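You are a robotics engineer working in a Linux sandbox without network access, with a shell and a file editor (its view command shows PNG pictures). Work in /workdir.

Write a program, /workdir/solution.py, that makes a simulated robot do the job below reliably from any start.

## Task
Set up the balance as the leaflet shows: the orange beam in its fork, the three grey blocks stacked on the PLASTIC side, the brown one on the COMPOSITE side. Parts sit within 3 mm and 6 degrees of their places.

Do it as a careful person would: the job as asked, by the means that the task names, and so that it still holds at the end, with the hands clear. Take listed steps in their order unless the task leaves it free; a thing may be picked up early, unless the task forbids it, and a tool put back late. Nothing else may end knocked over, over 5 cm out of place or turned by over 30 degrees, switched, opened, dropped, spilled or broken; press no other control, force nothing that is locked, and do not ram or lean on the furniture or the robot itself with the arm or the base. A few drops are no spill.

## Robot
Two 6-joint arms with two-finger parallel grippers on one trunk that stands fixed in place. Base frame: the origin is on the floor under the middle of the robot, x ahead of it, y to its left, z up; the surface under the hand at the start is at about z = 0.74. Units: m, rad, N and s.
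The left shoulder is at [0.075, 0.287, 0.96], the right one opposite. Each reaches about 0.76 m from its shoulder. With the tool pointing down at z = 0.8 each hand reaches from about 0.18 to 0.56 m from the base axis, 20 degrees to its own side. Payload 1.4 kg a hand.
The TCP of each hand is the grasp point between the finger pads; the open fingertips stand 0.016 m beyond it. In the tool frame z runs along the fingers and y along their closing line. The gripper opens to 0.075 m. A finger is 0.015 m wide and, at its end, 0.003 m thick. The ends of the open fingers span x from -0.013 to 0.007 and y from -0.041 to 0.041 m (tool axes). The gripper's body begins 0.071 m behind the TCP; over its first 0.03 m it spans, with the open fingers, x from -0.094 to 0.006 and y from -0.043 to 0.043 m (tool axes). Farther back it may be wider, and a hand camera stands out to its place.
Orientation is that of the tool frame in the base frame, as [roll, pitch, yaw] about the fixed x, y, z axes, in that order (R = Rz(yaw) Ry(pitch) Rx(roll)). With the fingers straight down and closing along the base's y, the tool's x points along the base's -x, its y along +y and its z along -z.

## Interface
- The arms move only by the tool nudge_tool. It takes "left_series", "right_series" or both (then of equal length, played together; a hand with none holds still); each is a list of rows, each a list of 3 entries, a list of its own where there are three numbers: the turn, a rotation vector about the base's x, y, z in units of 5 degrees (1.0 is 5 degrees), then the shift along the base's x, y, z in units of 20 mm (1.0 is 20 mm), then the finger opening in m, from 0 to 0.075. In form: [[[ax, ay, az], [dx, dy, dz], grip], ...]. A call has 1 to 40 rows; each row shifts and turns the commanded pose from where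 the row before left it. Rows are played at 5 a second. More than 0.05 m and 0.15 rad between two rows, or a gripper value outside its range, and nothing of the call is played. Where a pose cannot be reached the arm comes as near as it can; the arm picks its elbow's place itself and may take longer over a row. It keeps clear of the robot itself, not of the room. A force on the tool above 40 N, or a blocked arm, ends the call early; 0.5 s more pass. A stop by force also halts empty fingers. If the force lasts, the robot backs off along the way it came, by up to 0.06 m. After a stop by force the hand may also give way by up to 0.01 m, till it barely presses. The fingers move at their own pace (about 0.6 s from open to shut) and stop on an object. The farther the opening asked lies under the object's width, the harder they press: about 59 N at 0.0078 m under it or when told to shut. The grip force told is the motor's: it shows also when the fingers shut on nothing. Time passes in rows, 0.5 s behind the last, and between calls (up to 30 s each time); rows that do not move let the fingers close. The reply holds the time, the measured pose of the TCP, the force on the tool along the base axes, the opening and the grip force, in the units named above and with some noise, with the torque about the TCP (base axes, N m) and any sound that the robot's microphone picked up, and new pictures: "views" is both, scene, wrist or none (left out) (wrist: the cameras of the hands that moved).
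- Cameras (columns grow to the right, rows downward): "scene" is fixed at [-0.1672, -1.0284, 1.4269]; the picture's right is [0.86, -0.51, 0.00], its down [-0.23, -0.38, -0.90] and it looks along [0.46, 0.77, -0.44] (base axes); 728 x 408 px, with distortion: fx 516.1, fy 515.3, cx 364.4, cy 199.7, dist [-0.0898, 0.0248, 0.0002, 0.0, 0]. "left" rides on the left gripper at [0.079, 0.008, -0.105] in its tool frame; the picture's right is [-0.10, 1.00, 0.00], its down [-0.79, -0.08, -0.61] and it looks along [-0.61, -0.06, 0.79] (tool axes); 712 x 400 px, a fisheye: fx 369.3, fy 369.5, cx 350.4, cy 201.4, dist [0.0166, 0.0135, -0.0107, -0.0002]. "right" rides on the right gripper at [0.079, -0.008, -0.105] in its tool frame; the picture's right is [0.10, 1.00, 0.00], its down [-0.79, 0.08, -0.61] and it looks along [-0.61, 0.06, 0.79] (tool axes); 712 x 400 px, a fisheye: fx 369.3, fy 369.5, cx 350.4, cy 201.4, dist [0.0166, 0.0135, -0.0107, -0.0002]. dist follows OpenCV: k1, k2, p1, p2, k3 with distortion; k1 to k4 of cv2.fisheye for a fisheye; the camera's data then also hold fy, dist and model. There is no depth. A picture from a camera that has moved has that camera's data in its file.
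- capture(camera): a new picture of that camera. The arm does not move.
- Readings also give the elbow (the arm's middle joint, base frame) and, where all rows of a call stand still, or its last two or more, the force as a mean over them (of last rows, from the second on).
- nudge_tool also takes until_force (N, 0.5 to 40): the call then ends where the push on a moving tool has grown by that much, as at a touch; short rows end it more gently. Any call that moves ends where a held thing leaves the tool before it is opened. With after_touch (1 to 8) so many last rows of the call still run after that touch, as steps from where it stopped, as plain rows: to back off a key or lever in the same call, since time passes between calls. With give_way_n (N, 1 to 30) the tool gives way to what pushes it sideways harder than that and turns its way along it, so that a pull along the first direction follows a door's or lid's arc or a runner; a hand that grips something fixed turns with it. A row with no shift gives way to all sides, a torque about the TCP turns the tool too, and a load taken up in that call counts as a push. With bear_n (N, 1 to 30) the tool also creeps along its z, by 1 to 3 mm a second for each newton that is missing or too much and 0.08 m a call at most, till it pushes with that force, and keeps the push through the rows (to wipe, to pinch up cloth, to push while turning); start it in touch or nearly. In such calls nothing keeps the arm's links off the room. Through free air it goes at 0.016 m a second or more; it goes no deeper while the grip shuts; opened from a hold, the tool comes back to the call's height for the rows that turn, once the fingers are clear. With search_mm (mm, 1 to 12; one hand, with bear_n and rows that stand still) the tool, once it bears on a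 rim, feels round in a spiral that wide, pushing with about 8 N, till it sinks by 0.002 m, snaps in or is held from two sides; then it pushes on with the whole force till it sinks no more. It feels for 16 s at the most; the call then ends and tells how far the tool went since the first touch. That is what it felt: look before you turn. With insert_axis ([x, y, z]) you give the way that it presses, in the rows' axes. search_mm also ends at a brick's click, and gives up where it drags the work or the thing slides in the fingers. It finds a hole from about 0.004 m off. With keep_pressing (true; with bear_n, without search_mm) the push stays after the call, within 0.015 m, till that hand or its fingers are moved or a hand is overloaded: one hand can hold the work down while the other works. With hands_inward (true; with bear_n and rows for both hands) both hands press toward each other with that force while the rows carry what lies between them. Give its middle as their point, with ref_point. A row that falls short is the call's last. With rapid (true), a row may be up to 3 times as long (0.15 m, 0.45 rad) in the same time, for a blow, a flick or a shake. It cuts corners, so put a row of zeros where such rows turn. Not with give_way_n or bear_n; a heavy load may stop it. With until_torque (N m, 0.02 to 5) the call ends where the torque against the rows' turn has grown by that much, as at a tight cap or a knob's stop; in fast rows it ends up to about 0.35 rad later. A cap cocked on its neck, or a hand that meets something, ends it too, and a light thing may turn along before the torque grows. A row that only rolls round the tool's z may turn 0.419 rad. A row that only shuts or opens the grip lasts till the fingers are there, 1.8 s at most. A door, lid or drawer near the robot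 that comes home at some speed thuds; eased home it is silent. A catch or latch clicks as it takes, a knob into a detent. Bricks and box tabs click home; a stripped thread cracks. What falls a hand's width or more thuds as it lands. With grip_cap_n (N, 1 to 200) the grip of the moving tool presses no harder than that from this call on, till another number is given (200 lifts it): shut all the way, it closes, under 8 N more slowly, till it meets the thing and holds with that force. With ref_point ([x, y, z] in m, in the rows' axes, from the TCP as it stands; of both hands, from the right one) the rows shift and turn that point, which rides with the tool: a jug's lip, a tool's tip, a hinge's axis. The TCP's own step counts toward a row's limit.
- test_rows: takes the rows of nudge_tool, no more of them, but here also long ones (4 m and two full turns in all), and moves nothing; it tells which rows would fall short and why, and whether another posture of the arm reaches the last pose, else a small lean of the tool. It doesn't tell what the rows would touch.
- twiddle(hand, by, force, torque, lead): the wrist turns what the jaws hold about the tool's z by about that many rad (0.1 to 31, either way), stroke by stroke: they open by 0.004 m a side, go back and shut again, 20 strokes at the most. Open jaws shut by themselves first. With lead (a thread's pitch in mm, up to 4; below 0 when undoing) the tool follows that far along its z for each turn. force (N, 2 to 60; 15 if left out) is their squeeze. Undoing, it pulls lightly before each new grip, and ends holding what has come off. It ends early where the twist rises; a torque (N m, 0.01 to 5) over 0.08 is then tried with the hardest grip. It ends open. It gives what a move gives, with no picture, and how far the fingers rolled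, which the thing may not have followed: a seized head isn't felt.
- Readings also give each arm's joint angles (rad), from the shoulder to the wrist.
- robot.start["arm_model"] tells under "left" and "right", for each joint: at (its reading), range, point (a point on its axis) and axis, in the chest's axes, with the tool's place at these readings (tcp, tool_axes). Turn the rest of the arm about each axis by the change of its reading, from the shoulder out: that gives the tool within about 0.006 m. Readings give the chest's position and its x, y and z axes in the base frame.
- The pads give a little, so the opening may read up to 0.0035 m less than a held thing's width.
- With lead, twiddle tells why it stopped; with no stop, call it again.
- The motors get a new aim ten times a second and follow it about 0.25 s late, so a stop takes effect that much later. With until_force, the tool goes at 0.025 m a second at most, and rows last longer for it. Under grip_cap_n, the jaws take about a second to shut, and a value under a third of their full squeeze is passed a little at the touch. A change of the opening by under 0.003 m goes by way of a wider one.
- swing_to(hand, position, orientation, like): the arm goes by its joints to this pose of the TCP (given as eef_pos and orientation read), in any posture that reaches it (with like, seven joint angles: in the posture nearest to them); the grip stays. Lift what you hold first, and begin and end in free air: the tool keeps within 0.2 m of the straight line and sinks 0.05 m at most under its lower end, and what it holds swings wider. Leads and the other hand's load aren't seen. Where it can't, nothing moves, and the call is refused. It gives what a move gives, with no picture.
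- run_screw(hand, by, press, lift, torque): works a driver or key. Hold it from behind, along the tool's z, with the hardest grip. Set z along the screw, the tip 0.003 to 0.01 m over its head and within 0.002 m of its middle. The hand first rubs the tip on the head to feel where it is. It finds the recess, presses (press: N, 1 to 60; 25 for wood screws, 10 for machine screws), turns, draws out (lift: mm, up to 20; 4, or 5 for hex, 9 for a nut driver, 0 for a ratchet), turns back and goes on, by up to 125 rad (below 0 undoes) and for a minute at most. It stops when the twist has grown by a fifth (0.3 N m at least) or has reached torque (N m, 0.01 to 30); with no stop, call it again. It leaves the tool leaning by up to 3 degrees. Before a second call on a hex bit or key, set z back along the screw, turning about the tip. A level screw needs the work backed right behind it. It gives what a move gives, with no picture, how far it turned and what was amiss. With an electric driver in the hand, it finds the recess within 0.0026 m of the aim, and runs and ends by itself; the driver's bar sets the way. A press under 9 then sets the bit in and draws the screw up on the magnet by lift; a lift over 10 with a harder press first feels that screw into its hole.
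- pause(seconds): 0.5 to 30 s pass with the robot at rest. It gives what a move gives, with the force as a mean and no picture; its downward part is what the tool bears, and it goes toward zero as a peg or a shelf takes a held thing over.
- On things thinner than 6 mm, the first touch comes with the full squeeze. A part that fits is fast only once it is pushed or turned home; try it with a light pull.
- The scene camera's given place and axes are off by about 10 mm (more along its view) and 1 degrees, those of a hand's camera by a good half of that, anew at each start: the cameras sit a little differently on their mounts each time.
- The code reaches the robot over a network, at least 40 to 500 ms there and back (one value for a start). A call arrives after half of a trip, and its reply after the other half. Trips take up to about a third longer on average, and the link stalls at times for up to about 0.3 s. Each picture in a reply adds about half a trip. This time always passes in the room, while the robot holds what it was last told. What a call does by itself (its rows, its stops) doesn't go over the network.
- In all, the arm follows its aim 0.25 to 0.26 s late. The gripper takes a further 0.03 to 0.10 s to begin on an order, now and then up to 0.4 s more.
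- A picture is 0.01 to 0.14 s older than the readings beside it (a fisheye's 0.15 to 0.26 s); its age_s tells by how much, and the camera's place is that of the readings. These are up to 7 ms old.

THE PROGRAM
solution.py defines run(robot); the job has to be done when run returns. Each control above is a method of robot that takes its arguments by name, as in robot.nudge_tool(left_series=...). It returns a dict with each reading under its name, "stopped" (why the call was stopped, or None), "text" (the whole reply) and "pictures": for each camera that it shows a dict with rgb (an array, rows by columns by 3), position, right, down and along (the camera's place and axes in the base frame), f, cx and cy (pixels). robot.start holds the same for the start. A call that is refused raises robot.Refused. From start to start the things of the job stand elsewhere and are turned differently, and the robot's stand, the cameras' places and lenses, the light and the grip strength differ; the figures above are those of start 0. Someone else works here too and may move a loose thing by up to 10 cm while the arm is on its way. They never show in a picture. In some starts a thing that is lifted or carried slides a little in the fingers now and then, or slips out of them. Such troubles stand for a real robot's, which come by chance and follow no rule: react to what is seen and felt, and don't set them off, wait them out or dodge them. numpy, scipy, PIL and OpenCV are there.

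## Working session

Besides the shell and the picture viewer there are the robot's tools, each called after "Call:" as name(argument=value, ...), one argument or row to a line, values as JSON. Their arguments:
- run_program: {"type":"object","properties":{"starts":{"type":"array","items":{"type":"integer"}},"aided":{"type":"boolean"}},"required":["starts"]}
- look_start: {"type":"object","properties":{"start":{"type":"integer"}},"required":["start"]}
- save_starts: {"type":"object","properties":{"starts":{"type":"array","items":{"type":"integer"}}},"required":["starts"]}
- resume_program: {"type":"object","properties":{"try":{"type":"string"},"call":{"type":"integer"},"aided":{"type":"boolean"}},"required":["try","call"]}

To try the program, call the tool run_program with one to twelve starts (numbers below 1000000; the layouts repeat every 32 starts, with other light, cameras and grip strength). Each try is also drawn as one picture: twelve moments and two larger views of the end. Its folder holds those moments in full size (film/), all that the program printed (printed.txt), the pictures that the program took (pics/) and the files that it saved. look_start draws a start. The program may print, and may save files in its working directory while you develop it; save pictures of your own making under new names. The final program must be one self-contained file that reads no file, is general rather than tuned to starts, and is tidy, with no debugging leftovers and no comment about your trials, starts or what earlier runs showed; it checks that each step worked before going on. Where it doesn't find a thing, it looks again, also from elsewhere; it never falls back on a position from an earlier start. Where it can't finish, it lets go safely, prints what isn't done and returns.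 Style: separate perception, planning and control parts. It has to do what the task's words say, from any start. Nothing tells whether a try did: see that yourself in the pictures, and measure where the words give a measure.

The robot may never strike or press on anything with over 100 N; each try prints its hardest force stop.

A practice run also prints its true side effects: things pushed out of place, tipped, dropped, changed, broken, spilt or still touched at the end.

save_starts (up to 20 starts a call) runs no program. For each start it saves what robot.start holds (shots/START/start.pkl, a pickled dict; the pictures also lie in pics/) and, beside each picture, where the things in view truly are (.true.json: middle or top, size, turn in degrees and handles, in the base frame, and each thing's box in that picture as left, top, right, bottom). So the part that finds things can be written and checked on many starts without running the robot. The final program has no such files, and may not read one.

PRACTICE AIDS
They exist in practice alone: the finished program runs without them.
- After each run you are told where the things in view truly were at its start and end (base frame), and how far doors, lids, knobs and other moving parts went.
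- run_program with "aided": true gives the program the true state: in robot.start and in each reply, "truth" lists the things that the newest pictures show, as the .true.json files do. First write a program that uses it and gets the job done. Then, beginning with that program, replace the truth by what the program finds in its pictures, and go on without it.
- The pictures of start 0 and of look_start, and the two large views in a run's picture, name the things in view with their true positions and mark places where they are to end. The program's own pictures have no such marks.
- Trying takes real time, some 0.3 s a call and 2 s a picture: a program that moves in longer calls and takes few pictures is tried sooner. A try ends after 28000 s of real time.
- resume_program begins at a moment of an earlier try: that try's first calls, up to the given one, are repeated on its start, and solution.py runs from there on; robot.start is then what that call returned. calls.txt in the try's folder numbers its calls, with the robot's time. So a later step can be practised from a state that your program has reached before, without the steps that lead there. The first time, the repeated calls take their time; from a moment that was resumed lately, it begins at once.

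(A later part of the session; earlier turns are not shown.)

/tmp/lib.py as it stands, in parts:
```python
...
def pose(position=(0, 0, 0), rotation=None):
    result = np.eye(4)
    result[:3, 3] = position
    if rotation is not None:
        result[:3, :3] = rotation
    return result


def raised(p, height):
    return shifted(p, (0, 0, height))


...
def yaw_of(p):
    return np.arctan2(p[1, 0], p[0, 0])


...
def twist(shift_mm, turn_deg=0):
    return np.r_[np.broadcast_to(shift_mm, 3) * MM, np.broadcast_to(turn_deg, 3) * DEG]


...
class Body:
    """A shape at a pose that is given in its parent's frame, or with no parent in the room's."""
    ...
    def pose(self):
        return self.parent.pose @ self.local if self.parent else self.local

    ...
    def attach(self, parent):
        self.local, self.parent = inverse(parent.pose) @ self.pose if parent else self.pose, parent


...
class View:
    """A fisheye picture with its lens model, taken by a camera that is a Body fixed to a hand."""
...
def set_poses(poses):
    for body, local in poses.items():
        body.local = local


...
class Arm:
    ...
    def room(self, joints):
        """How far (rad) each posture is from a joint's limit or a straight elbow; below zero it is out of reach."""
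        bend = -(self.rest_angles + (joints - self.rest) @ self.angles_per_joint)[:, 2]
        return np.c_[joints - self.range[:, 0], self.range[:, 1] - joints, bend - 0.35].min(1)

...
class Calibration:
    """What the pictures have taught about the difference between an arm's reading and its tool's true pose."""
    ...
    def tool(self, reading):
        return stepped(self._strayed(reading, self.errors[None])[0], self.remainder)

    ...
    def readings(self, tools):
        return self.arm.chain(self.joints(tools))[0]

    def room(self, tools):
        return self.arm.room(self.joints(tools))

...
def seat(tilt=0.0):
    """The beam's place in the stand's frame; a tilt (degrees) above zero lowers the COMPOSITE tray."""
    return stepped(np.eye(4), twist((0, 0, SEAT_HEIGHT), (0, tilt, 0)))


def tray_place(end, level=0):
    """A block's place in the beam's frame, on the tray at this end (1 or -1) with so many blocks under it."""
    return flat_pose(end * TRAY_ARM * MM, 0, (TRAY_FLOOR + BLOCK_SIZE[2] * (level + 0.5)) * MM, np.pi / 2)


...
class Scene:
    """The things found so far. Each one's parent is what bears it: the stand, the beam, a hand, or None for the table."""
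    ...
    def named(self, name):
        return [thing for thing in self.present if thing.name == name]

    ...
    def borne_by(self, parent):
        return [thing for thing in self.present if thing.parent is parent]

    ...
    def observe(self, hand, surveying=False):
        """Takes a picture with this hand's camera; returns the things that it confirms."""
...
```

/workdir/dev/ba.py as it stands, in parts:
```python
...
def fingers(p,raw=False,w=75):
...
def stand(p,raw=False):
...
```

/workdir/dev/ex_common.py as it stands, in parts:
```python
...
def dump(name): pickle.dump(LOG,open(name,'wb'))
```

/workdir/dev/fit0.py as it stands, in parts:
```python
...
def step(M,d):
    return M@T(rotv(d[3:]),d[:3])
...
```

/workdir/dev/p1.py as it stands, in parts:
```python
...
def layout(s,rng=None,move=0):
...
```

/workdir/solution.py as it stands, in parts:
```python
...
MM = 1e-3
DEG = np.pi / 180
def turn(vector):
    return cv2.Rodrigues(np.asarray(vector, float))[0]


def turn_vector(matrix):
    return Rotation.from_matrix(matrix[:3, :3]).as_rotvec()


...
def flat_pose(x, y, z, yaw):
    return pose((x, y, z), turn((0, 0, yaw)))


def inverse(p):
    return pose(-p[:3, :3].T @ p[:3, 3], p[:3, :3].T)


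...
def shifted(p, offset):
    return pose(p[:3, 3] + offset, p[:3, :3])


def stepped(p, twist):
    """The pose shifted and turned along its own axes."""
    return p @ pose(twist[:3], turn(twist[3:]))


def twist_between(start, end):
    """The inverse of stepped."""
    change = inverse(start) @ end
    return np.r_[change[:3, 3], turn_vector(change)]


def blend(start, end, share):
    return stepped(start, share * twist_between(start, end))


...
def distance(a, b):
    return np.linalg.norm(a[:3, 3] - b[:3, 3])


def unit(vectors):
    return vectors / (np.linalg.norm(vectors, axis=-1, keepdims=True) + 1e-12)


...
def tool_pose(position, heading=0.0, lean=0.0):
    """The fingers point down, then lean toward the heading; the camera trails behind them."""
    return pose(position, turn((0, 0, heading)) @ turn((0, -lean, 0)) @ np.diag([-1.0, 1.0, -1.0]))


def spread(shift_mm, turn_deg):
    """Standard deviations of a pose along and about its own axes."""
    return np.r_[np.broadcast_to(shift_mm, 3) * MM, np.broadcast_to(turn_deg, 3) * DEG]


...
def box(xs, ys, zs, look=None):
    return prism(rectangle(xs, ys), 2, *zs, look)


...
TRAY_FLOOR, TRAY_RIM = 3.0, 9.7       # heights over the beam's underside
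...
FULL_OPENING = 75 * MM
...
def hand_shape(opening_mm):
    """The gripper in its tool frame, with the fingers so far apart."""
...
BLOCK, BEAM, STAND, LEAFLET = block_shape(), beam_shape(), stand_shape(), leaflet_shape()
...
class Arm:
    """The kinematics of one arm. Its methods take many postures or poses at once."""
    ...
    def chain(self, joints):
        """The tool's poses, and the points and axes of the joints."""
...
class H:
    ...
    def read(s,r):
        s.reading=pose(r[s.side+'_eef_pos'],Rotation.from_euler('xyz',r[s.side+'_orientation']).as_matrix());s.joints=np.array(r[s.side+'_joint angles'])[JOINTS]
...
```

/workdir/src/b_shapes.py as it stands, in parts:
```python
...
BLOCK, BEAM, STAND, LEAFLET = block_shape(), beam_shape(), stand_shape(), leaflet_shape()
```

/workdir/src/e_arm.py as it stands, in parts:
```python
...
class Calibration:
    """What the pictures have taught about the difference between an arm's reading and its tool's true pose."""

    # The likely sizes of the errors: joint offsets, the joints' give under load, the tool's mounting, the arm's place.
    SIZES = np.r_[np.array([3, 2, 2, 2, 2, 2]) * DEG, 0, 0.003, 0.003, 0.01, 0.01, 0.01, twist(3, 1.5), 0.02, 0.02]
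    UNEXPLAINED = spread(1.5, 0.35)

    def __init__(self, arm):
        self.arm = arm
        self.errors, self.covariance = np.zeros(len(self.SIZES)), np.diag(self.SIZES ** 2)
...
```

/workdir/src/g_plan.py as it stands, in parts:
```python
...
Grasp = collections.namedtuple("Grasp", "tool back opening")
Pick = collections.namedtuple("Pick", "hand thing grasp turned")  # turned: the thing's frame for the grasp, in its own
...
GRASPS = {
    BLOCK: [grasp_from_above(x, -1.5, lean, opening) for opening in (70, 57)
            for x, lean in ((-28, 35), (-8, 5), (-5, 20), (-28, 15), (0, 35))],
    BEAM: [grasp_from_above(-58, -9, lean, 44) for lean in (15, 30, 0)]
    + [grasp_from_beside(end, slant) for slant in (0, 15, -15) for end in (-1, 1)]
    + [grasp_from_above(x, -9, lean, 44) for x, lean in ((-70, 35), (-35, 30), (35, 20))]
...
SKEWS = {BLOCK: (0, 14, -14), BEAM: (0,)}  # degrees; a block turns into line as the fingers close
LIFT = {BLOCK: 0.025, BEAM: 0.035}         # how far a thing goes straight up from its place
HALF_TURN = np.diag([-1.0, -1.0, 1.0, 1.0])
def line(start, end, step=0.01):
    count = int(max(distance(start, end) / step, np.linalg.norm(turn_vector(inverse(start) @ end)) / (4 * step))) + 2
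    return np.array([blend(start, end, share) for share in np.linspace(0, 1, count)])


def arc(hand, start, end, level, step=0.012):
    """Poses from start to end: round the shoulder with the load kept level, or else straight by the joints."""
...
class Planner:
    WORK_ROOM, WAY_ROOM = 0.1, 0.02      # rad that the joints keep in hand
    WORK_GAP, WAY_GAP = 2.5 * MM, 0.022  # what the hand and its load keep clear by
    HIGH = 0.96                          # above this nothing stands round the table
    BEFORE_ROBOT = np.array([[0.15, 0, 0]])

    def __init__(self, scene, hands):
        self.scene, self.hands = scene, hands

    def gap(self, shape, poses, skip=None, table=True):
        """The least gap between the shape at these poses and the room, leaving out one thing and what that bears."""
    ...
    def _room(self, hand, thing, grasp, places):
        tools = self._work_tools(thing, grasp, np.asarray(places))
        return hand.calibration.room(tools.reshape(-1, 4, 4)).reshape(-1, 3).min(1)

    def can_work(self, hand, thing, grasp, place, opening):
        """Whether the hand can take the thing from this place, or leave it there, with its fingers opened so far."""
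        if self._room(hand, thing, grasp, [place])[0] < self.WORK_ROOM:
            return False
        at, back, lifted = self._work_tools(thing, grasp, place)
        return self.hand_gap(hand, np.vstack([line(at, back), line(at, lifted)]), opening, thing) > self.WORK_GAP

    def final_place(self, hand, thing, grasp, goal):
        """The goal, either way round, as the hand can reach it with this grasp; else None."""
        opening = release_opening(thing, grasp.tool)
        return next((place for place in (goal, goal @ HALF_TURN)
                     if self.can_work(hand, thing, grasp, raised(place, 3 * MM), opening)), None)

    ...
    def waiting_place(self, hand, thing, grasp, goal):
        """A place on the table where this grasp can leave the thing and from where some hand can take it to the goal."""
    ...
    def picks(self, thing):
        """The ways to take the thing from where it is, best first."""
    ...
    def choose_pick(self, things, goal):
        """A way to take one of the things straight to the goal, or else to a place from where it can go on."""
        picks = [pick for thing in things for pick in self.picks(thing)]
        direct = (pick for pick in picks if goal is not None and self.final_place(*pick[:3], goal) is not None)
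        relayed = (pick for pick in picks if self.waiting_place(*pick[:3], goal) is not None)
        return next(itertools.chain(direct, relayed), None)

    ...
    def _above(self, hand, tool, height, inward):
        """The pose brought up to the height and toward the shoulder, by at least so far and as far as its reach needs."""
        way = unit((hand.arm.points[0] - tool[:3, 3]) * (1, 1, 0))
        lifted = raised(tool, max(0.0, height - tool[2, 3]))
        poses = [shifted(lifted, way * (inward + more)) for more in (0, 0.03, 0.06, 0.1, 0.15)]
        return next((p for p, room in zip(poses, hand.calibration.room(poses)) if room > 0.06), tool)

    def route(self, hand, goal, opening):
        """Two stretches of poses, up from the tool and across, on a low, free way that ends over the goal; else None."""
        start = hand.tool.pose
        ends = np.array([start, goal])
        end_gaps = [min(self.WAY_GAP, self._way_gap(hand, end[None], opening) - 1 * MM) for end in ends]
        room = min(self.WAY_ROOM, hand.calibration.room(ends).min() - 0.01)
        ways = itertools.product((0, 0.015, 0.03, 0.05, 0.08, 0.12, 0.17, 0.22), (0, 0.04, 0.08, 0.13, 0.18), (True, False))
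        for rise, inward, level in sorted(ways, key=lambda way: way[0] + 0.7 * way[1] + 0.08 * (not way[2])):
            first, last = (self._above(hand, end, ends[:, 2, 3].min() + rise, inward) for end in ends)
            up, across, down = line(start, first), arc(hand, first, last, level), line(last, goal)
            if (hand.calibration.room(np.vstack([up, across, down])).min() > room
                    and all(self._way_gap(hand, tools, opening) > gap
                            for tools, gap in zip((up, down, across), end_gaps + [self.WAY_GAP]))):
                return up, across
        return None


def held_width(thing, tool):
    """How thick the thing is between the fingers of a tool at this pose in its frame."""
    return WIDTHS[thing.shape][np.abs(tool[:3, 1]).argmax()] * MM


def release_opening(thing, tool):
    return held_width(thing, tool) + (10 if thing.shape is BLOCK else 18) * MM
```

```bash
cd /workdir; sed -n '/^class Planner/,$p' src/g_plan.py | sed -n '48,110p'; cat > dev/p5.py <<'E'
from p1 import *
sc,H=layout(21);P=Planner(sc,H);t=sc.one('beam');goal=sc.one('stand').pose@seat()
pk=P.choose_pick([t],goal);h,t,g,tu=pk;t.local=t.local@tu
h.tool.local=t.pose@g.tool;t.attach(h.tool);h.tool.local=raised(h.tool.local,LIFT[t.shape])
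pl=P.waiting_place(h,t,g,goal);print(pl[:3,3],np.degrees(yaw_of(pl)));h.tool.local=pl@g.tool;t.attach(None);print(t.pose-pl)
print([(p.hand.side,[x is p.grasp for x in GRASPS[BEAM]].index(True)) for p in P.picks(t)])
E
python dev/p5.py
```

```text
    def _spots(self, thing):
        """Poses of the thing all over the table."""
        ground = self.scene.ground
        grid = np.stack(np.meshgrid(*(np.arange(*span, 0.02) for span in ground.bounds.T), [0]), -1).reshape(-1, 3)
        spots = np.tile([thing.shape.on_table(0, 0, yaw) for yaw in np.arange(0, 360, 10) * DEG], (len(grid), 1, 1, 1))
        spots[..., :2, 3] = apply(ground.frame, grid)[:, None, :2]
        spots = spots.reshape(-1, 4, 4)
        corners = np.array(list(itertools.product(*zip(thing.shape.low, thing.shape.high))))
        return spots[ground.inset(apply(spots, corners)).min(1) > 0.02]

    def waiting_place(self, hand, thing, grasp, goal):
        """A place on the table where this grasp can leave the thing and from where some hand can take it to the goal."""
        spots = self._spots(thing)
        rooms = self._room(hand, thing, grasp, spots)
        spots, rooms = spots[rooms > self.WORK_ROOM], rooms[rooms > self.WORK_ROOM]
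        finals = [(other, last) for other in self.hands for last in GRASPS[thing.shape]
                  if goal is not None and self.final_place(other, thing, last, goal) is not None]
        detours = np.linalg.norm(spots[:, :2, 3] - thing.pose[:2, 3], axis=1)
        options = [] if finals else [(min(room, 0.3) - detour, spot, None) for room, detour, spot in zip(rooms, detours, spots)]
        for (other, last), turned in itertools.product(finals[:4] if len(spots) else [], (np.eye(4), HALF_TURN)):
            both = np.minimum(rooms, self._room(other, thing, last, spots @ turned))
            options += [(min(both[k], 0.3) - 0.5 * detours[k], spots[k], (other, thing, last, spots[k] @ turned, last.opening))
                        for k in np.flatnonzero(both > self.WORK_ROOM + 0.05)]
        for _, spot, onward in sorted(options, key=lambda option: -option[0])[:4000]:
            if (self.gap(thing.shape, spot[None], thing, table=False) > 0.018
                    and self.can_work(hand, thing, grasp, spot, grasp.opening) and (onward is None or self.can_work(*onward))):
                return spot
        return None

    def picks(self, thing):
        """The ways to take the thing from where it is, best first."""
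        for skew, grasp in itertools.product(SKEWS[thing.shape], GRASPS[thing.shape]):
            pivot = pose(grasp.tool[:3, 3])
            ways = [(hand, half @ pivot @ flat_pose(0, 0, 0, skew * DEG) @ inverse(pivot))
                    for hand in self.hands if hand.calibration.begun for half in (np.eye(4), HALF_TURN)]
            for hand, turned in sorted(ways, key=lambda way: -self._room(way[0], thing, grasp, [thing.pose @ way[1]])[0]):
                if self.can_work(hand, thing, grasp, thing.pose @ turned, grasp.opening):
                    yield Pick(hand, thing, grasp, turned)

    def choose_pick(self, things, goal):
        """A way to take one of the things straight to the goal, or else to a place from where it can go on."""
        picks = [pick for thing in things for pick in self.picks(thing)]
        direct = (pick for pick in picks if goal is not None and self.final_place(*pick[:3], goal) is not None)
        relayed = (pick for pick in picks if self.waiting_place(*pick[:3], goal) is not None)
        return next(itertools.chain(direct, relayed), None)

    def _way_gap(self, hand, tools, opening):
        load = next(iter(self.scene.borne_by(hand.tool)), None)
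        gap = self.hand_gap(hand, tools, opening, load)
        if load is None:
            return gap
        carried = tools @ load.local
        return min(gap, self.gap(load.shape, carried, load), self.scene.ground.inset(carried[:, :3, 3]).min())

    def _above(self, hand, tool, height, inward):
        """The pose brought up to the height and toward the shoulder, by at least so far and as far as its reach needs."""
        way = unit((hand.arm.points[0] - tool[:3, 3]) * (1, 1, 0))
        lifted = raised(tool, max(0.0, height - tool[2, 3]))
        poses = [shifted(lifted, way * (inward + more)) for more in (0, 0.03, 0.06, 0.1, 0.15)]
        return next((p for p, room in zip(poses, hand.calibration.room(poses)) if room > 0.06), tool)

    def route(self, hand, goal, opening):
        """Two stretches of poses, up from the tool and across, on a low, free way that ends over the goal; else None."""
[0.59 0.31 0.81] -30.00000000000003
[[-0.  0. -0.  0.]
 [ 0. -0. -0. -0.]
 [ 0. -0.  0. -0.]
 [ 0.  0.  0.  0.]]
[('left', 0), ('left', 1), ('left', 8), ('left', 9), ('left', 10)]
```

```bash
cd /workdir; python - <<'E'
def sub(f,a,b,n=1):
    s=open(f).read();assert s.count(a)>=1,(f,a);open(f,'w').write(s.replace(a,b) if n==0 else s.replace(a,b,n))
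def between(f,a,b,new):
    s=open(f).read();i=s.index(a);j=s.index(b,i);open(f,'w').write(s[:i]+new+s[j:])
f='src/g_plan.py'
sub(f,"WORK_GAP, WAY_GAP = 2.5 * MM, 0.022  #","WORK_GAP, WAY_GAP = 2 * MM, 22 * MM  #")
between(f,"    def picks(self","    def _way_gap",'''    def picks(self, thing, goal):
        """The ways to take the thing from where it is, best first."""
        for skew, grasp in itertools.product(SKEWS[thing.shape], GRASPS[thing.shape]):
            pivot = pose(grasp.tool[:3, 3])
            picks = [Pick(hand, thing, grasp, half @ pivot @ flat_pose(0, 0, 0, skew * DEG) @ inverse(pivot))
                     for hand in self.hands if hand.calibration.begun for half in (np.eye(4), HALF_TURN)]

            def ease(pick):
                here, *there = self._room(*pick[:3], [thing.pose @ pick.turned, goal, goal @ HALF_TURN])
                return min(here, max(there)) + 0.1 * here

            yield from (pick for pick in sorted(picks, key=ease, reverse=True)
                        if self.can_work(*pick[:3], thing.pose @ pick.turned, grasp.opening))

    def choose_pick(self, things, goal):
        """A way to take one of the things straight to the goal, or else to a place from where it can go on."""
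        picks = [pick for thing in things for pick in self.picks(thing, goal)]
        direct = (pick for pick in picks if self.final_place(*pick[:3], goal) is not None)
        relayed = (pick for pick in picks if self.waiting_place(*pick[:3], goal) is not None)
        return next(itertools.chain(direct, relayed), None)

''')
sub(f,"if goal is not None and self.final_place(other","if self.final_place(other")
between(f,"    def _above(self","    def route",'''    def _above(self, hand, tool, height, retreat, inward):
        """The pose brought up to the height and drawn back, by at least so far and as far as its reach needs."""
        way = hand.arm.points[0] - tool[:3, 3] if inward else tool[:3, 0] * abs(tool[2, 2]) - tool[:3, 2]
        lifted = raised(tool, max(0.0, height - tool[2, 3]))
        poses = [shifted(lifted, unit(way * (1, 1, 0)) * (retreat + more)) for more in (0, 0.03, 0.06, 0.1, 0.15)]
        return next((p for p, room in zip(poses, hand.calibration.room(poses)) if room > 0.06), tool)

''')
between(f,"        ways = itertools.product((0, 0.015","            up, across, down =",'''        ways = itertools.product((0, 0.015, 0.03, 0.05, 0.08, 0.12, 0.17, 0.22), (0, 0.04, 0.08, 0.13, 0.18), *[(True, False)] * 2)
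        for rise, retreat, inward, level in sorted(ways, key=lambda way: way[0] + 0.7 * way[1] + 0.08 * (not way[3])):
            first, last = (self._above(hand, end, ends[:, 2, 3].min() + rise, retreat, inward) for end in ends)
''')
E
cat > src/h_hand.py <<'E'


# ======================================================================================================================
# Control: one hand
# ======================================================================================================================

class Setback(Exception):
    """A step has not gone as planned; the job goes on from a new look at how things stand."""


def camera_pose(picture):
    axes = np.array([picture["right"], picture["down"], picture["along"]]).T
    return pose(picture["position"], Rotation.from_matrix(axes).as_matrix())


def paced(poses, pace):
    """One pose a row along the stretch, eased at both ends, and at most `pace` (m) apart."""
    lengths = [np.hypot(distance(a, b), 0.2 * np.linalg.norm(turn_vector(inverse(a) @ b))) for a, b in zip(poses, poses[1:])]
    marks = np.r_[0, np.cumsum(lengths)]
    count = int(marks[-1] / pace + 2 * min(1, marks[-1] / pace)) + 1
    speeds = np.minimum(np.minimum(np.arange(count) + 1, count - np.arange(count)), 3)
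    places = np.interp(marks[-1] * np.cumsum(speeds) / speeds.sum(), marks, np.arange(len(poses)))
    return [blend(poses[k], poses[k + 1], place - k) for place in places for k in [min(int(place), len(poses) - 2)]]


class Hand:
    """Moves one arm and takes its pictures. `tool` is where the hand truly is, `aim` what the arm was last told."""

    ROWS = 40  # the most that a call takes

    def __init__(self, robot, side):
        self.robot, self.side, self.sign = robot, side, 1 if side == "left" else -1
        self.arm = Arm(robot.start, side)
        self.calibration = Calibration(self.arm)
        self.tool = Body(None, np.eye(4), name="hand")
        self.grip = FULL_OPENING
        self._read(robot.start)
        self.aim = self.reading
        self.mount = inverse(self.reading) @ camera_pose(robot.start["pictures"][side])
        self.camera = Body(None, self.mount, self.tool)
        self.parking = tool_pose((0.29, 0.39 * self.sign, 1.0))

    def _read(self, reply):
        self.width = reply[self.side + "_width"]
        self.tool.shape = hand_shape(round(self.width / MM))
        self._place(pose(reply[self.side + "_eef_pos"], Rotation.from_euler("xyz", reply[self.side + "_orientation"]).as_matrix()))

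    def _place(self, reading):
        self.reading, self.tool.local = reading, self.calibration.tool(reading)

    def _play(self, aims):
        """Sends the arm through these commanded poses, one a row."""
        for first in range(0, len(aims), self.ROWS):
            rows = []
            for aim in aims[first:first + self.ROWS]:
                change = np.r_[turn_vector(aim @ inverse(self.aim)) / (5 * DEG), (aim - self.aim)[:3, 3] / (20 * MM)]
                rows.append([change[:3].tolist(), change[3:].tolist(), float(self.grip)])
                self.aim = aim
            reply = self.robot.nudge_tool(**{self.side + "_series": rows}, views="none")
            self._read(reply)
            if reply["stopped"] or distance(self.aim, self.reading) > 0.035:
                self.aim = self.reading
                raise Setback(f"the {self.side} arm stopped short ({reply['stopped'] or 'it cannot follow'})")

    def picture(self):
        picture = self.robot.capture(camera=self.side)["pictures"][self.side]
        self._place(camera_pose(picture) @ inverse(self.mount))
        return View(picture, self.camera)

    def find_mount(self):
        """Finds how the camera sits on the hand, from where it shows the open fingers."""
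        starts = [stepped(self.mount, twist((x, y, 0))) for x in (-6, 0, 6) for y in (-6, 0, 6)]
        view, fits = self.picture(), []
        for self.camera.local in starts:
            priors = {self.camera: (self.mount, spread((3.5, 3.5, 6), 0.35))}
            fits.append(Fit(view, [self.tool], [self.tool], priors, (14, 8, 5, 3, 2)))
        set_poses(max(fits, key=lambda fit: fit.merit).poses)

    def set_grip(self, opening):
        if opening != self.grip:
            self.grip = opening
            self._play([self.aim])

    def follow(self, stretches, pace):
        """Moves the tool along these stretches of true poses, easing through the corners between them."""
        aims = [self.aim]
        for stretch in stretches:
            aims += paced([aims[-1], *self.calibration.readings(stretch[1:])], pace)
        self._play(aims[1:] + aims[-1:])

    def error(self, body, goal):
        """The twist from the goal to the body, which is the tool or the thing in it."""
        return twist_between(goal, body.pose)

    def settle(self, body, goal, tolerance, tries=4):
        """Brings the body to the goal by the arm's readings, adding what is still missing to the aim."""
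        for _ in range(tries):
            if (np.abs(self.error(body, goal)) < tolerance).all():
                break
            offset = inverse(self.tool.pose) @ body.pose
            wanted, reached = self.calibration.readings([goal @ inverse(offset), self.tool.pose]) @ offset
            shift, rotation = (wanted - reached)[:3, 3], turn_vector(wanted @ inverse(reached))
            shift = shift - np.clip(0.25 * shift, -1 * MM, 1 * MM)
            rotation = rotation - np.clip(0.5 * rotation, -0.7 * DEG, 0.7 * DEG)
            aim = self.aim @ offset
            aim = pose(aim[:3, 3] + shift, turn(rotation) @ aim[:3, :3]) @ inverse(offset)
            self._play(paced([self.aim, aim], 12 * MM) + [aim])
E
cat > src/i_job.py <<'E'


# ======================================================================================================================
# Control: the job
# ======================================================================================================================

Step = collections.namedtuple("Step", "name bearer place words")
STEPS = [Step("beam", "stand", seat(), "the beam in its fork"),
         Step("brown", "beam", tray_place(1), "the brown block on the COMPOSITE tray")]
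STEPS += [Step("grey", "beam", tray_place(-1, level), f"grey block {level + 1} on the PLASTIC tray") for level in range(3)]

IN_PLACE = {BLOCK: twist(2.2, 3.5), BEAM: twist(2.2, (3, 6, 3))}
ROUGHLY = twist(3, 2.5)


def misfit(thing, step):
    """The twist from the step's place to the thing, whichever way round it lies."""
    return min((twist_between(step.place, thing.local @ half) for half in (np.eye(4), HALF_TURN)), key=lambda t: abs(t[5]))


class Job:
    MOST_MOVES = 60

    def __init__(self, robot):
        self.hands = [Hand(robot, "left"), Hand(robot, "right")]
        self.scene = Scene()
        self.planner = Planner(self.scene, self.hands)

    def load_of(self, hand):
        return next(iter(self.scene.borne_by(hand.tool)), None)

    def fulfilled_by(self, step):
        return next((thing for thing in self.scene.named(step.name) if thing.parent and thing.parent.name == step.bearer
                     and (np.abs(misfit(thing, step)) < IN_PLACE[thing.shape]).all()), None)

    def open_steps(self):
        return [step for step in STEPS if self.fulfilled_by(step) is None]

    def goal_of(self, step):
        return self.scene.one(step.bearer).pose @ step.place

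    def travel(self, hand, goal, opening):
        """Brings the hand over the goal."""
        for other in self.hands:
            if other is not hand:
                self.park(other)
        self.go_over(hand, goal, opening)

    def go_over(self, hand, goal, opening):
        load = self.load_of(hand)
        route = self.planner.route(hand, goal, hand.width if load else max(opening, hand.width))
        if route is None:
            raise Setback(f"no free way for the {hand.side} hand")
        if not load:
            hand.follow(route[:1], 0.022)
            hand.grip, route = opening, route[1:]
        hand.follow(route, 0.014 if load else 0.022)

    def park(self, hand):
        if distance(hand.tool.pose, hand.parking) > 0.05:
            self.go_over(hand, hand.parking, hand.grip)

    def look(self, hand, *things):
        seen = self.scene.observe(hand)
        for thing in things:
            if thing not in seen:
                raise Setback(f"the {hand.side} camera does not show the {thing.name} where it should be")

    def align(self, hand, body, goal, tolerance, things, tries=3):
        """Moves and looks till the picture shows the body at the goal, which is a function; says whether it does."""
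        for _ in range(tries):
            hand.settle(body, goal(), 0.7 * tolerance)
            self.look(hand, *things)
            if (np.abs(hand.error(body, goal())) < tolerance).all():
                return True
        return False

    def begin(self):
        for hand in self.hands:
            hand.follow([arc(hand, hand.tool.pose, hand.parking, False)], 0.022)
        for hand in self.hands:
            hand.find_mount()
        for hand in self.hands:
            hand.grip = 3 * MM
            for y in (0.39, 0.25, 0.1):
                hand.follow([line(hand.tool.pose, tool_pose((0.31, y * hand.sign, 1.0)))], 0.022)
                self.scene.observe(hand, surveying=True)
            hand.follow([line(hand.tool.pose, hand.parking)], 0.022)

    def fetch(self, step):
        goal = self.goal_of(step)
        placed = [self.fulfilled_by(other) for other in STEPS]
        things = sorted((thing for thing in self.scene.named(step.name) if thing not in placed),
                        key=lambda thing: distance(thing.pose, goal))
        pick = self.planner.choose_pick(things, goal)
        if pick is None:
            raise Setback(f"no hand can take the {step.name}")
        hand, thing, grasp, turned = pick

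        def tool(backed):
            return thing.pose @ turned @ shifted(grasp.tool, backed * grasp.back)

        self.travel(hand, tool(1), grasp.opening)
        self.look(hand)
        if thing.lost:
            raise Setback(f"the {thing.name} has been moved")
        self.align(hand, hand.tool, lambda: tool(1), ROUGHLY, [thing])
        self.align(hand, hand.tool, lambda: tool(0), twist(2, 2), [thing])
        self.take(hand, thing, grasp, turned)

    def take(self, hand, thing, grasp, turned):
        hand.set_grip(0.0)
        if not -4.5 * MM < hand.width - held_width(thing, grasp.tool) < 2 * MM:
            hand.set_grip(grasp.opening)
            raise Setback(f"the fingers did not close on the {thing.name}")
        miss = twist_between(thing.pose @ turned @ grasp.tool, hand.tool.pose)
        thing.parent, thing.local = hand.tool, inverse(stepped(grasp.tool, miss * (1, 0, 1, 0, 1, 0)))
        hand.settle(hand.tool, raised(hand.tool.pose, LIFT[thing.shape]), twist(5, 3), 3)
        self.look(hand, thing)

    def deliver(self, hand, step):
        thing = self.load_of(hand)
        grasp = Grasp(inverse(thing.local), None, None)
        grasp = min(GRASPS[thing.shape], key=lambda g: np.abs(g.tool - grasp.tool).sum())._replace(tool=grasp.tool)
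        goal = self.goal_of(step)
        place = self.planner.final_place(hand, thing, grasp, goal)
        bearer = self.scene.one(step.bearer)
        if place is None:
            place, bearer = self.planner.waiting_place(hand, thing, grasp, goal), None
        if place is None:
            raise Setback(f"no place for the {thing.name}")
        local = inverse(bearer.pose) @ place if bearer else place

        def over(height):
            return lambda: (bearer.pose if bearer else np.eye(4)) @ stepped(local, twist((0, 0, height)))

        self.travel(hand, raised(place @ grasp.tool, LIFT[thing.shape]), 0.0)
        watched = [thing, bearer] if bearer else [thing]
        self.look(hand, thing)
        self.align(hand, thing, over(LIFT[thing.shape] / MM), ROUGHLY, watched)
        if bearer is None:
            self.align(hand, thing, over(2), twist((5, 5, 2), (1.5, 1.5, 3)), watched)
        elif thing.shape is BEAM:
            self.align(hand, thing, over(29), twist((2, 1.2, 2.5), 1.2), watched, 4)
            self.align(hand, thing, over(10), twist((1.2, 1, 2.5), 1), watched, 4)
            self.align(hand, thing, over(1.5), twist((1, 0.8, 1.2), (1, 1.5, 0.7)), watched, 5)
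        elif step.place[2, 3] < TRAY_RIM * MM + 0.01:
            for _ in range(4):
                self.align(hand, thing, over(10), twist((0.6, 0.6, 1.2), (1, 1, 0.6)), watched, 6)
                if self.align(hand, thing, over(3), twist((1.6, 1.6, 2), 2), watched, 1):
                    break
        else:
            self.align(hand, thing, over(6), twist((1.2, 1.2, 1.5), 1.2), watched, 4)
            self.align(hand, thing, over(1.2), twist((0.9, 0.9, 1.2), 1.2), watched, 4)
        tool = hand.tool.pose
        hand.set_grip(release_opening(thing, grasp.tool))
        thing.parent, thing.local = bearer, stepped(local, hand.error(thing, over(0)()) * (1, 1, 0, 0, 0, 1))
        if bearer and thing.shape is BEAM and abs(yaw_of(thing.local)) > np.pi / 2:
            thing.local = thing.local @ HALF_TURN
        hand.settle(hand.tool, shifted(tool, place[:3, :3] @ grasp.back), twist(6, 3), 2)
        self.look(hand, *watched)

    def work(self):
        self.begin()
        for _ in range(self.MOST_MOVES):
            steps = self.open_steps()
            if not steps:
                break
            holding = next((hand for hand in self.hands if self.load_of(hand)), None)
            if holding:
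                self.deliver(holding, steps[0])
            else:
                self.fetch(steps[0])
        for hand in self.hands:
            self.park(hand)


def run(robot):
    Job(robot).work()
E
cat > dev/hook.py <<'E'


# ---------------------------------------------------------------- DEV HOOK
import pickle, traceback, time
np.set_printoptions(precision=1, suppress=True, linewidth=250)
DEV = dict(log=open("log.txt", "w"), n=0, obs=[], truth=None, t=0.0, job=None, calls=[])
def _md(t): return np.r_[t[:3] * 1e3, np.degrees(t[3:])]
def _log(*a): print(f"{DEV['n']:4d} {DEV['t']:6.1f}", *a, file=DEV["log"], flush=True)
_print = print
def print(*a, **k):
    if "file" not in k: _log("PRINT", *a)
    _print(*a, **k)
class _Robot:
    def __init__(s, robot): s.robot = robot; s.start = robot.start; s.Refused = robot.Refused
    def __getattr__(s, name):
        def call(**k):
            r = getattr(s.robot, name)(**k); DEV["n"] += 1; DEV["t"] = r.get("time_s", DEV["t"])
            if name == "capture": DEV["truth"] = r.pop("truth", None); DEV["pic"] = {a: b for a, b in r["pictures"][k["camera"]].items() if a != "rgb"}
            else:
                DEV["calls"].append((DEV["n"], k, {a: b for a, b in r.items() if a not in ("pictures", "truth")}))
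                extra = [l for l in r["text"].split("\n") if not l.startswith(("left_", "right_", "time_s", "chest"))]
                if r["stopped"] or extra: _log("  REPLY", r["stopped"], extra)
            return r
        return call
def _state(job):
    things = job.scene.things; tools = [h.tool for h in job.hands]
    return dict(things=[(t.name, t.local.copy(), None if t.parent is None else (tools + things).index(t.parent) if t.parent in tools + things else None, t.lost) for t in things],
                hands=[dict(tool=h.tool.local.copy(), width=h.width, cam=h.camera.local.copy(), mount=h.mount, reading=h.reading, aim=h.aim, grip=h.grip,
                            cal=(h.calibration.errors.copy(), h.calibration.covariance.copy(), h.calibration.remainder.copy(), h.calibration.begun)) for h in job.hands],
                ground=None if job.scene.ground is None else (job.scene.ground.frame, job.scene.ground.box.copy()))
_MATCH = {}
_fit = Fit.__init__
def _fit_logged(s, *a, **k):
    _fit(s, *a, **k); _MATCH.update({b: (s.match[b], s.seen[b]) for b in s.match})
Fit.__init__ = _fit_logged
_observe = Scene.observe
def _observe_logged(s, hand, *a, **k):
    job = DEV["job"]; before = _state(job); pred = hand.tool.local; t0 = time.process_time(); _MATCH.clear()
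    seen = _observe(s, hand, *a, **k)
    DEV["obs"].append(dict(n=DEV["n"], side=hand.side, before=before, after=_state(job), truth=DEV["truth"], pic=DEV["pic"], seen=[s.things.index(t) for t in seen if t in s.things]))
    _log(f"  look {hand.side[0]}", _md(twist_between(pred, hand.tool.local)), " ".join(f"{t.name[:2]}{'' if t in seen else '?'}{'LOST' if t.lost else ''}:{_MATCH[t][0]:.2f}/{_MATCH[t][1]}" for t in s.things if t in _MATCH), f"{time.process_time() - t0:.1f}s")
    return seen
Scene.observe = _observe_logged
def _trace(cls, name, after=None):
    f = getattr(cls, name, None)
    if f is None: return
    def g(s, *a, **k):
        if after is None: _log(name, *[getattr(x, "words", None) or getattr(x, "side", None) or getattr(x, "name", "") for x in a])
        t0 = time.process_time(); r = f(s, *a, **k)
        if after: _log(name, after(s, r, *a, **k), f"{time.process_time() - t0:.1f}s")
        return r
    setattr(cls, name, g)
for _n in ("fetch", "deliver", "take", "recover", "survey", "inspect", "release", "search"): _trace(Job, _n)
_trace(Job, "align", lambda s, r, hand, body, goal, *a, **k: f"{r} {_md(hand.error(body, goal()))}")
_trace(Hand, "settle", lambda s, r, body, goal, *a, **k: f"    {_md(s.error(body, goal))} aim-read {(s.aim - s.reading)[:3, 3] * 1e3}")
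_trace(Hand, "set_grip", lambda s, r, o: f"{o * 1e3:.1f} -> {s.width * 1e3:.1f}")
_trace(Planner, "choose_pick", lambda s, r, *a, **k: r and f"{r.hand.side} {r.thing.name} at {r.thing.pose[:3, 3] * 1e3} grasp {[g is r.grasp for g in GRASPS[r.thing.shape]].index(True)} turned {np.degrees(yaw_of(r.turned)):.0f}")
_trace(Planner, "waiting_place", lambda s, r, *a, **k: None if r is None else f"{r[:3, 3] * 1e3} {np.degrees(yaw_of(r)):.0f}")
_trace(Planner, "route", lambda s, r, *a, **k: r and f"{r[0][0][:3, 3] * 1e3} {r[1][0][:3, 3] * 1e3} {r[1][-1][:3, 3] * 1e3} -> {a[1][:3, 3] * 1e3}")
_init = Job.__init__
def _init_logged(s, robot): _init(s, robot); DEV["job"] = s
Job.__init__ = _init_logged
_run = run
def run(robot):
    try: _run(_Robot(robot))
    except Exception:
        _log(traceback.format_exc()); _print(traceback.format_exc()[-400:])
    job = DEV["job"]
    for st in STEPS:
        c = [t for t in job.scene.named(st.name) if t.parent and t.parent.name == st.bearer]
        if c: _log("END", st.words, min((_md(misfit(t, st)) for t in c), key=lambda m: np.abs(m[:3]).sum()))
    _print("calls", DEV["n"], "time", DEV["t"], "open", len(job.open_steps()))
    pickle.dump(dict(obs=DEV["obs"], calls=DEV["calls"], start={k: v for k, v in robot.start.items()}), open("dev.pkl", "wb"))
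E
cat > build.sh <<'E'
#!/bin/bash
cd /workdir; cat src/*.py > solution.py
if [ "$1" != final ]; then cat dev/hook.py >> solution.py; fi
for f in "${@:2}"; do cat $f >> solution.py; done
python -m py_compile solution.py && wc -l solution.py
E
chmod +x build.sh; ./build.sh
```

```text
1435 solution.py
```

Call:
run_program(
  starts=[0,2,5,10,13,24],
  aided=true,
)

```text
start 0: the program ran to its end; ended at 118 s after 50 calls; force stops 0; side effects: balance beam is still touched; picture: runs/012_start0/film.png
truly, at the start (base frame, m): orange beam middle [0.529, 0.431, 0.781], turned -164.0 degrees; plastic block middle [0.392, 0.015, 0.75], turned 25.0 degrees; plastic block middle [0.405, -0.225, 0.75], turned -157.0 degrees; plastic block middle [0.386, 0.178, 0.75], turned -74.0 degrees; composite block middle [0.431, -0.35, 0.75], turned 138.0 degrees; balance leaflet middle [0.646, -0.245, 0.873], turned -90.0 degrees; balance stand middle [0.527, 0.14, 0.796], turned -90.0 degrees
truly, at the end (base frame, m): orange beam middle [0.533, 0.138, 0.833], turned 90.0 degrees; plastic block middle [0.392, 0.015, 0.75], turned 25.0 degrees; plastic block middle [0.405, -0.225, 0.75], turned -157.0 degrees; plastic block middle [0.386, 0.178, 0.75], turned -74.0 degrees; composite block middle [0.431, -0.35, 0.75], turned 138.0 degrees; balance stand middle [0.527, 0.14, 0.796], turned -90.0 degrees; vice jaw middle [0.132, -0.63, 0.95], slid to -0.0 (shut 0.0, open 0.08); vice screw bar middle [0.058, -0.63, 0.926], turned to -0.0 degrees (shut 0.0, open 200.0); balance leaflet middle [0.646, -0.245, 0.873], turned -90.0 degrees
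truly, parts that move: vice jaw slides from 0 (shut) to 80 (open) mm: -0 at the start, -0 to -0 on the way, -0 at the end; vice screw bar turns from 0 (shut) to 200 (open) degrees: -0 at the start, -0 to -0 on the way, -0 at the end
                        ~^^^^^^^^^^^^
  File "solution.py", line 1183, in settle
    self._play(paced([self.aim, aim], 12 * MM) + [aim])
    ~~~~~~~~~~^^^^^^^^^^^^^^^^^^^^^^^^^^^^^^^^^^^^^^^^^
  File "solution.py", line 1139, in _play
    raise Setback(f"the {self.side} arm stopped short ({reply['stopped'] or 'it cannot follow'})")
<run_path>.Setback: the left arm stopped short (it cannot follow)

calls 50 time 117.9 open 5

start 2: the program ran to its end; ended at 190 s after 92 calls; force stops 0; side effects: balance stand is still touched; picture: runs/012_start2/film.png
truly, at the start (base frame, m): orange beam middle [0.641, 0.389, 0.781], turned 127.0 degrees; plastic block middle [0.439, -0.108, 0.75], turned 102.0 degrees; plastic block middle [0.495, -0.351, 0.75], turned 34.0 degrees; plastic block middle [0.44, 0.038, 0.75], turned -117.0 degrees; composite block middle [0.45, -0.211, 0.75], turned -88.0 degrees; balance stand middle [0.577, -0.01, 0.796], turned -90.0 degrees
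truly, at the end (base frame, m): orange beam middle [0.592, -0.008, 0.807], turned 84.0 degrees; plastic block middle [0.439, -0.108, 0.75], turned 102.0 degrees; plastic block middle [0.495, -0.351, 0.75], turned 34.0 degrees; plastic block middle [0.44, 0.038, 0.75], turned -117.0 degrees; composite block middle [0.45, -0.211, 0.75], turned -88.0 degrees; balance stand middle [0.589, -0.007, 0.796], turned -95.0 degrees; balance leaflet middle [0.696, -0.395, 0.873], turned -90.0 degrees
me.process_time(); r = f(s, *a, **k)
                                  ~^^^^^^^^^^^^
  File "solution.py", line 1256, in align
    self.look(hand, *things)
    ~~~~~~~~~^^^^^^^^^^^^^^^
  File "solution.py", line 1250, in look
    raise Setback(f"the {hand.side} camera does not show the {thing.name} where it should be")
<run_path>.Setback: the right camera does not show the beam where it should be

calls 92 time 189.5 open 5

start 5: the program ran to its end; ended at 193 s after 92 calls; force stops 0; side effects: none; picture: runs/012_start5/film.png
truly, at the start (base frame, m): orange beam middle [0.543, 0.328, 0.781], turned 179.0 degrees; plastic block middle [0.33, -0.175, 0.75], turned 2.0 degrees; plastic block middle [0.386, -0.512, 0.75], turned 162.0 degrees; plastic block middle [0.32, -0.06, 0.75], turned -178.0 degrees; composite block middle [0.427, -0.301, 0.75], turned 14.0 degrees; balance stand middle [0.477, -0.06, 0.796], turned -90.0 degrees; balance leaflet middle [0.596, -0.445, 0.873], turned -90.0 degrees
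truly, at the end (base frame, m): orange beam middle [0.476, -0.06, 0.807], turned 90.0 degrees; plastic block middle [0.33, -0.175, 0.75], turned 2.0 degrees; plastic block middle [0.386, -0.512, 0.75], turned 162.0 degrees; plastic block middle [0.32, -0.06, 0.75], turned -178.0 degrees; composite block middle [0.367, -0.291, 0.75], turned 6.0 degrees; balance stand middle [0.477, -0.06, 0.796], turned -90.0 degrees; balance leaflet middle [0.596, -0.445, 0.873], turned -90.0 degrees
bot).work()
    ~~~~~~~~~~~~~~~^^
  File "solution.py", line 1356, in work
    self.fetch(steps[0])
    ~~~~~~~~~~^^^^^^^^^^
  File "solution.py", line 1411, in g
    t0 = time.process_time(); r = f(s, *a, **k)
                                  ~^^^^^^^^^^^^
  File "solution.py", line 1289, in fetch
    raise Setback(f"the {thing.name} has been moved")
<run_path>.Setback: the brown has been moved

calls 92 time 192.8 open 4

start 10: the program ran to its end; ended at 546 s after 410 calls; force stops 0; side effects: balance composite is still touched; balance beam does not stay where it was left; picture: runs/012_start10/film.png
truly, at the start (base frame, m): orange beam middle [0.543, 0.472, 0.781], turned -66.0 degrees; plastic block middle [0.501, -0.165, 0.75], turned 126.0 degrees; plastic block middle [0.53, -0.275, 0.75], turned -131.0 degrees; plastic block middle [0.492, 0.134, 0.75], turned 80.0 degrees; composite block middle [0.499, 0.013, 0.75], turned -64.0 degrees; balance stand middle [0.627, 0.09, 0.796], turned -90.0 degrees
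truly, at the end (base frame, m): orange beam middle [0.627, 0.09, 0.808], turned -92.0 degrees; plastic block middle [0.486, -0.182, 0.75], turned 131.0 degrees; plastic block middle [0.53, -0.275, 0.75], turned -131.0 degrees; plastic block middle [0.492, 0.134, 0.75], turned 80.0 degrees; composite block middle [0.626, -0.036, 0.788], turned -93.0 degrees; balance stand middle [0.627, 0.09, 0.796], turned -90.0 degrees; balance leaflet middle [0.735, -0.299, 0.873], turned -90.0 degrees
truly, parts that move: vice jaw slides from 0 (shut) to 80 (open) mm: -0 at the start, -0 to -0 on the way, -0 at the end; vice screw bar turns from 0 (shut) to 200 (open) degrees: -0 at the start, -0 to -0 on the way, -0 at the end
                       ~^^^^^^^^^^^^
  File "solution.py", line 1183, in settle
    self._play(paced([self.aim, aim], 12 * MM) + [aim])
    ~~~~~~~~~~^^^^^^^^^^^^^^^^^^^^^^^^^^^^^^^^^^^^^^^^^
  File "solution.py", line 1139, in _play
    raise Setback(f"the {self.side} arm stopped short ({reply['stopped'] or 'it cannot follow'})")
<run_path>.Setback: the right arm stopped short (it cannot follow)

calls 410 time 546.1 open 5

start 13: the program ran to its end; ended at 530 s after 379 calls; force stops 0; side effects: balance composite is still touched; balance beam is still touched; picture: runs/012_start13/film.png
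truly, at the start (base frame, m): orange beam middle [0.462, 0.349, 0.781], turned 170.0 degrees; plastic block middle [0.34, -0.147, 0.75], turned -142.0 degrees; plastic block middle [0.34, -0.409, 0.75], turned -65.0 degrees; plastic block middle [0.31, 0.151, 0.75], turned -165.0 degrees; composite block middle [0.34, -0.279, 0.75], turned 110.0 degrees; balance stand middle [0.477, 0.04, 0.796], turned -90.0 degrees; balance leaflet middle [0.571, -0.348, 0.873], turned -89.0 degrees
truly, at the end (base frame, m): orange beam middle [0.478, 0.042, 0.808], turned 89.0 degrees; plastic block middle [0.34, -0.147, 0.75], turned -142.0 degrees; plastic block middle [0.34, -0.409, 0.75], turned -65.0 degrees; plastic block middle [0.31, 0.151, 0.75], turned -165.0 degrees; composite block middle [0.483, -0.081, 0.778], turned 89.0 degrees; balance stand middle [0.477, 0.04, 0.796], turned -90.0 degrees; balance leaflet middle [0.571, -0.348, 0.873], turned -89.0 degrees
truly, parts that move: vice jaw slides from 0 (shut) to 80 (open) mm: -0 at the start, -0 to -0 on the way, -0 at the end; vice screw bar turns from 0 (shut) to 200 (open) degrees: -0 at the start, -0 to -0 on the way, -0 at the end
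                       ~^^^^^^^^^^^^
  File "solution.py", line 1183, in settle
    self._play(paced([self.aim, aim], 12 * MM) + [aim])
    ~~~~~~~~~~^^^^^^^^^^^^^^^^^^^^^^^^^^^^^^^^^^^^^^^^^
  File "solution.py", line 1139, in _play
    raise Setback(f"the {self.side} arm stopped short ({reply['stopped'] or 'it cannot follow'})")
<run_path>.Setback: the right arm stopped short (it cannot follow)

calls 379 time 529.4 open 4

start 24: the program ran to its end; ended at 302 s after 180 calls; force stops 0; side effects: none; picture: runs/012_start24/film.png
truly, at the start (base frame, m): orange beam middle [0.517, 0.421, 0.781], turned 122.0 degrees; plastic block middle [0.461, -0.151, 0.75], turned 34.0 degrees; plastic block middle [0.486, -0.46, 0.75], turned 102.0 degrees; plastic block middle [0.436, 0.04, 0.75], turned 133.0 degrees; composite block middle [0.415, -0.284, 0.75], turned -12.0 degrees; balance stand middle [0.577, 0.04, 0.796], turned -90.0 degrees; balance leaflet middle [0.696, -0.345, 0.873], turned -90.0 degrees
truly, at the end (base frame, m): orange beam middle [0.575, 0.042, 0.808], turned 90.0 degrees; plastic block middle [0.461, -0.151, 0.75], turned 34.0 degrees; plastic block middle [0.486, -0.46, 0.75], turned 102.0 degrees; plastic block middle [0.436, 0.04, 0.75], turned 133.0 degrees; composite block middle [0.559, -0.08, 0.776], turned -91.0 degrees; balance stand middle [0.577, 0.04, 0.796], turned -90.0 degrees; balance leaflet middle [0.696, -0.345, 0.873], turned -90.0 degrees
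truly, parts that move: vice jaw slides from 0 (shut) to 80 (open) mm: -0 at the start, -0 to -0 on the way, -0 at the end; vice screw bar turns from 0 (shut) to 200 (open) degrees: -0 at the start, -0 to -0 on the way, -0 at the end
ion.py", line 1165, in follow
    self._play(aims[1:] + aims[-1:])
    ~~~~~~~~~~^^^^^^^^^^^^^^^^^^^^^^
  File "solution.py", line 1139, in _play
    raise Setback(f"the {self.side} arm stopped short ({reply['stopped'] or 'it cannot follow'})")
<run_path>.Setback: the right arm stopped short (stopped in row 10 (right hand): the held thing left the tool; the commanded pose is now the measured one)

calls 180 time 301.6 open 5
```

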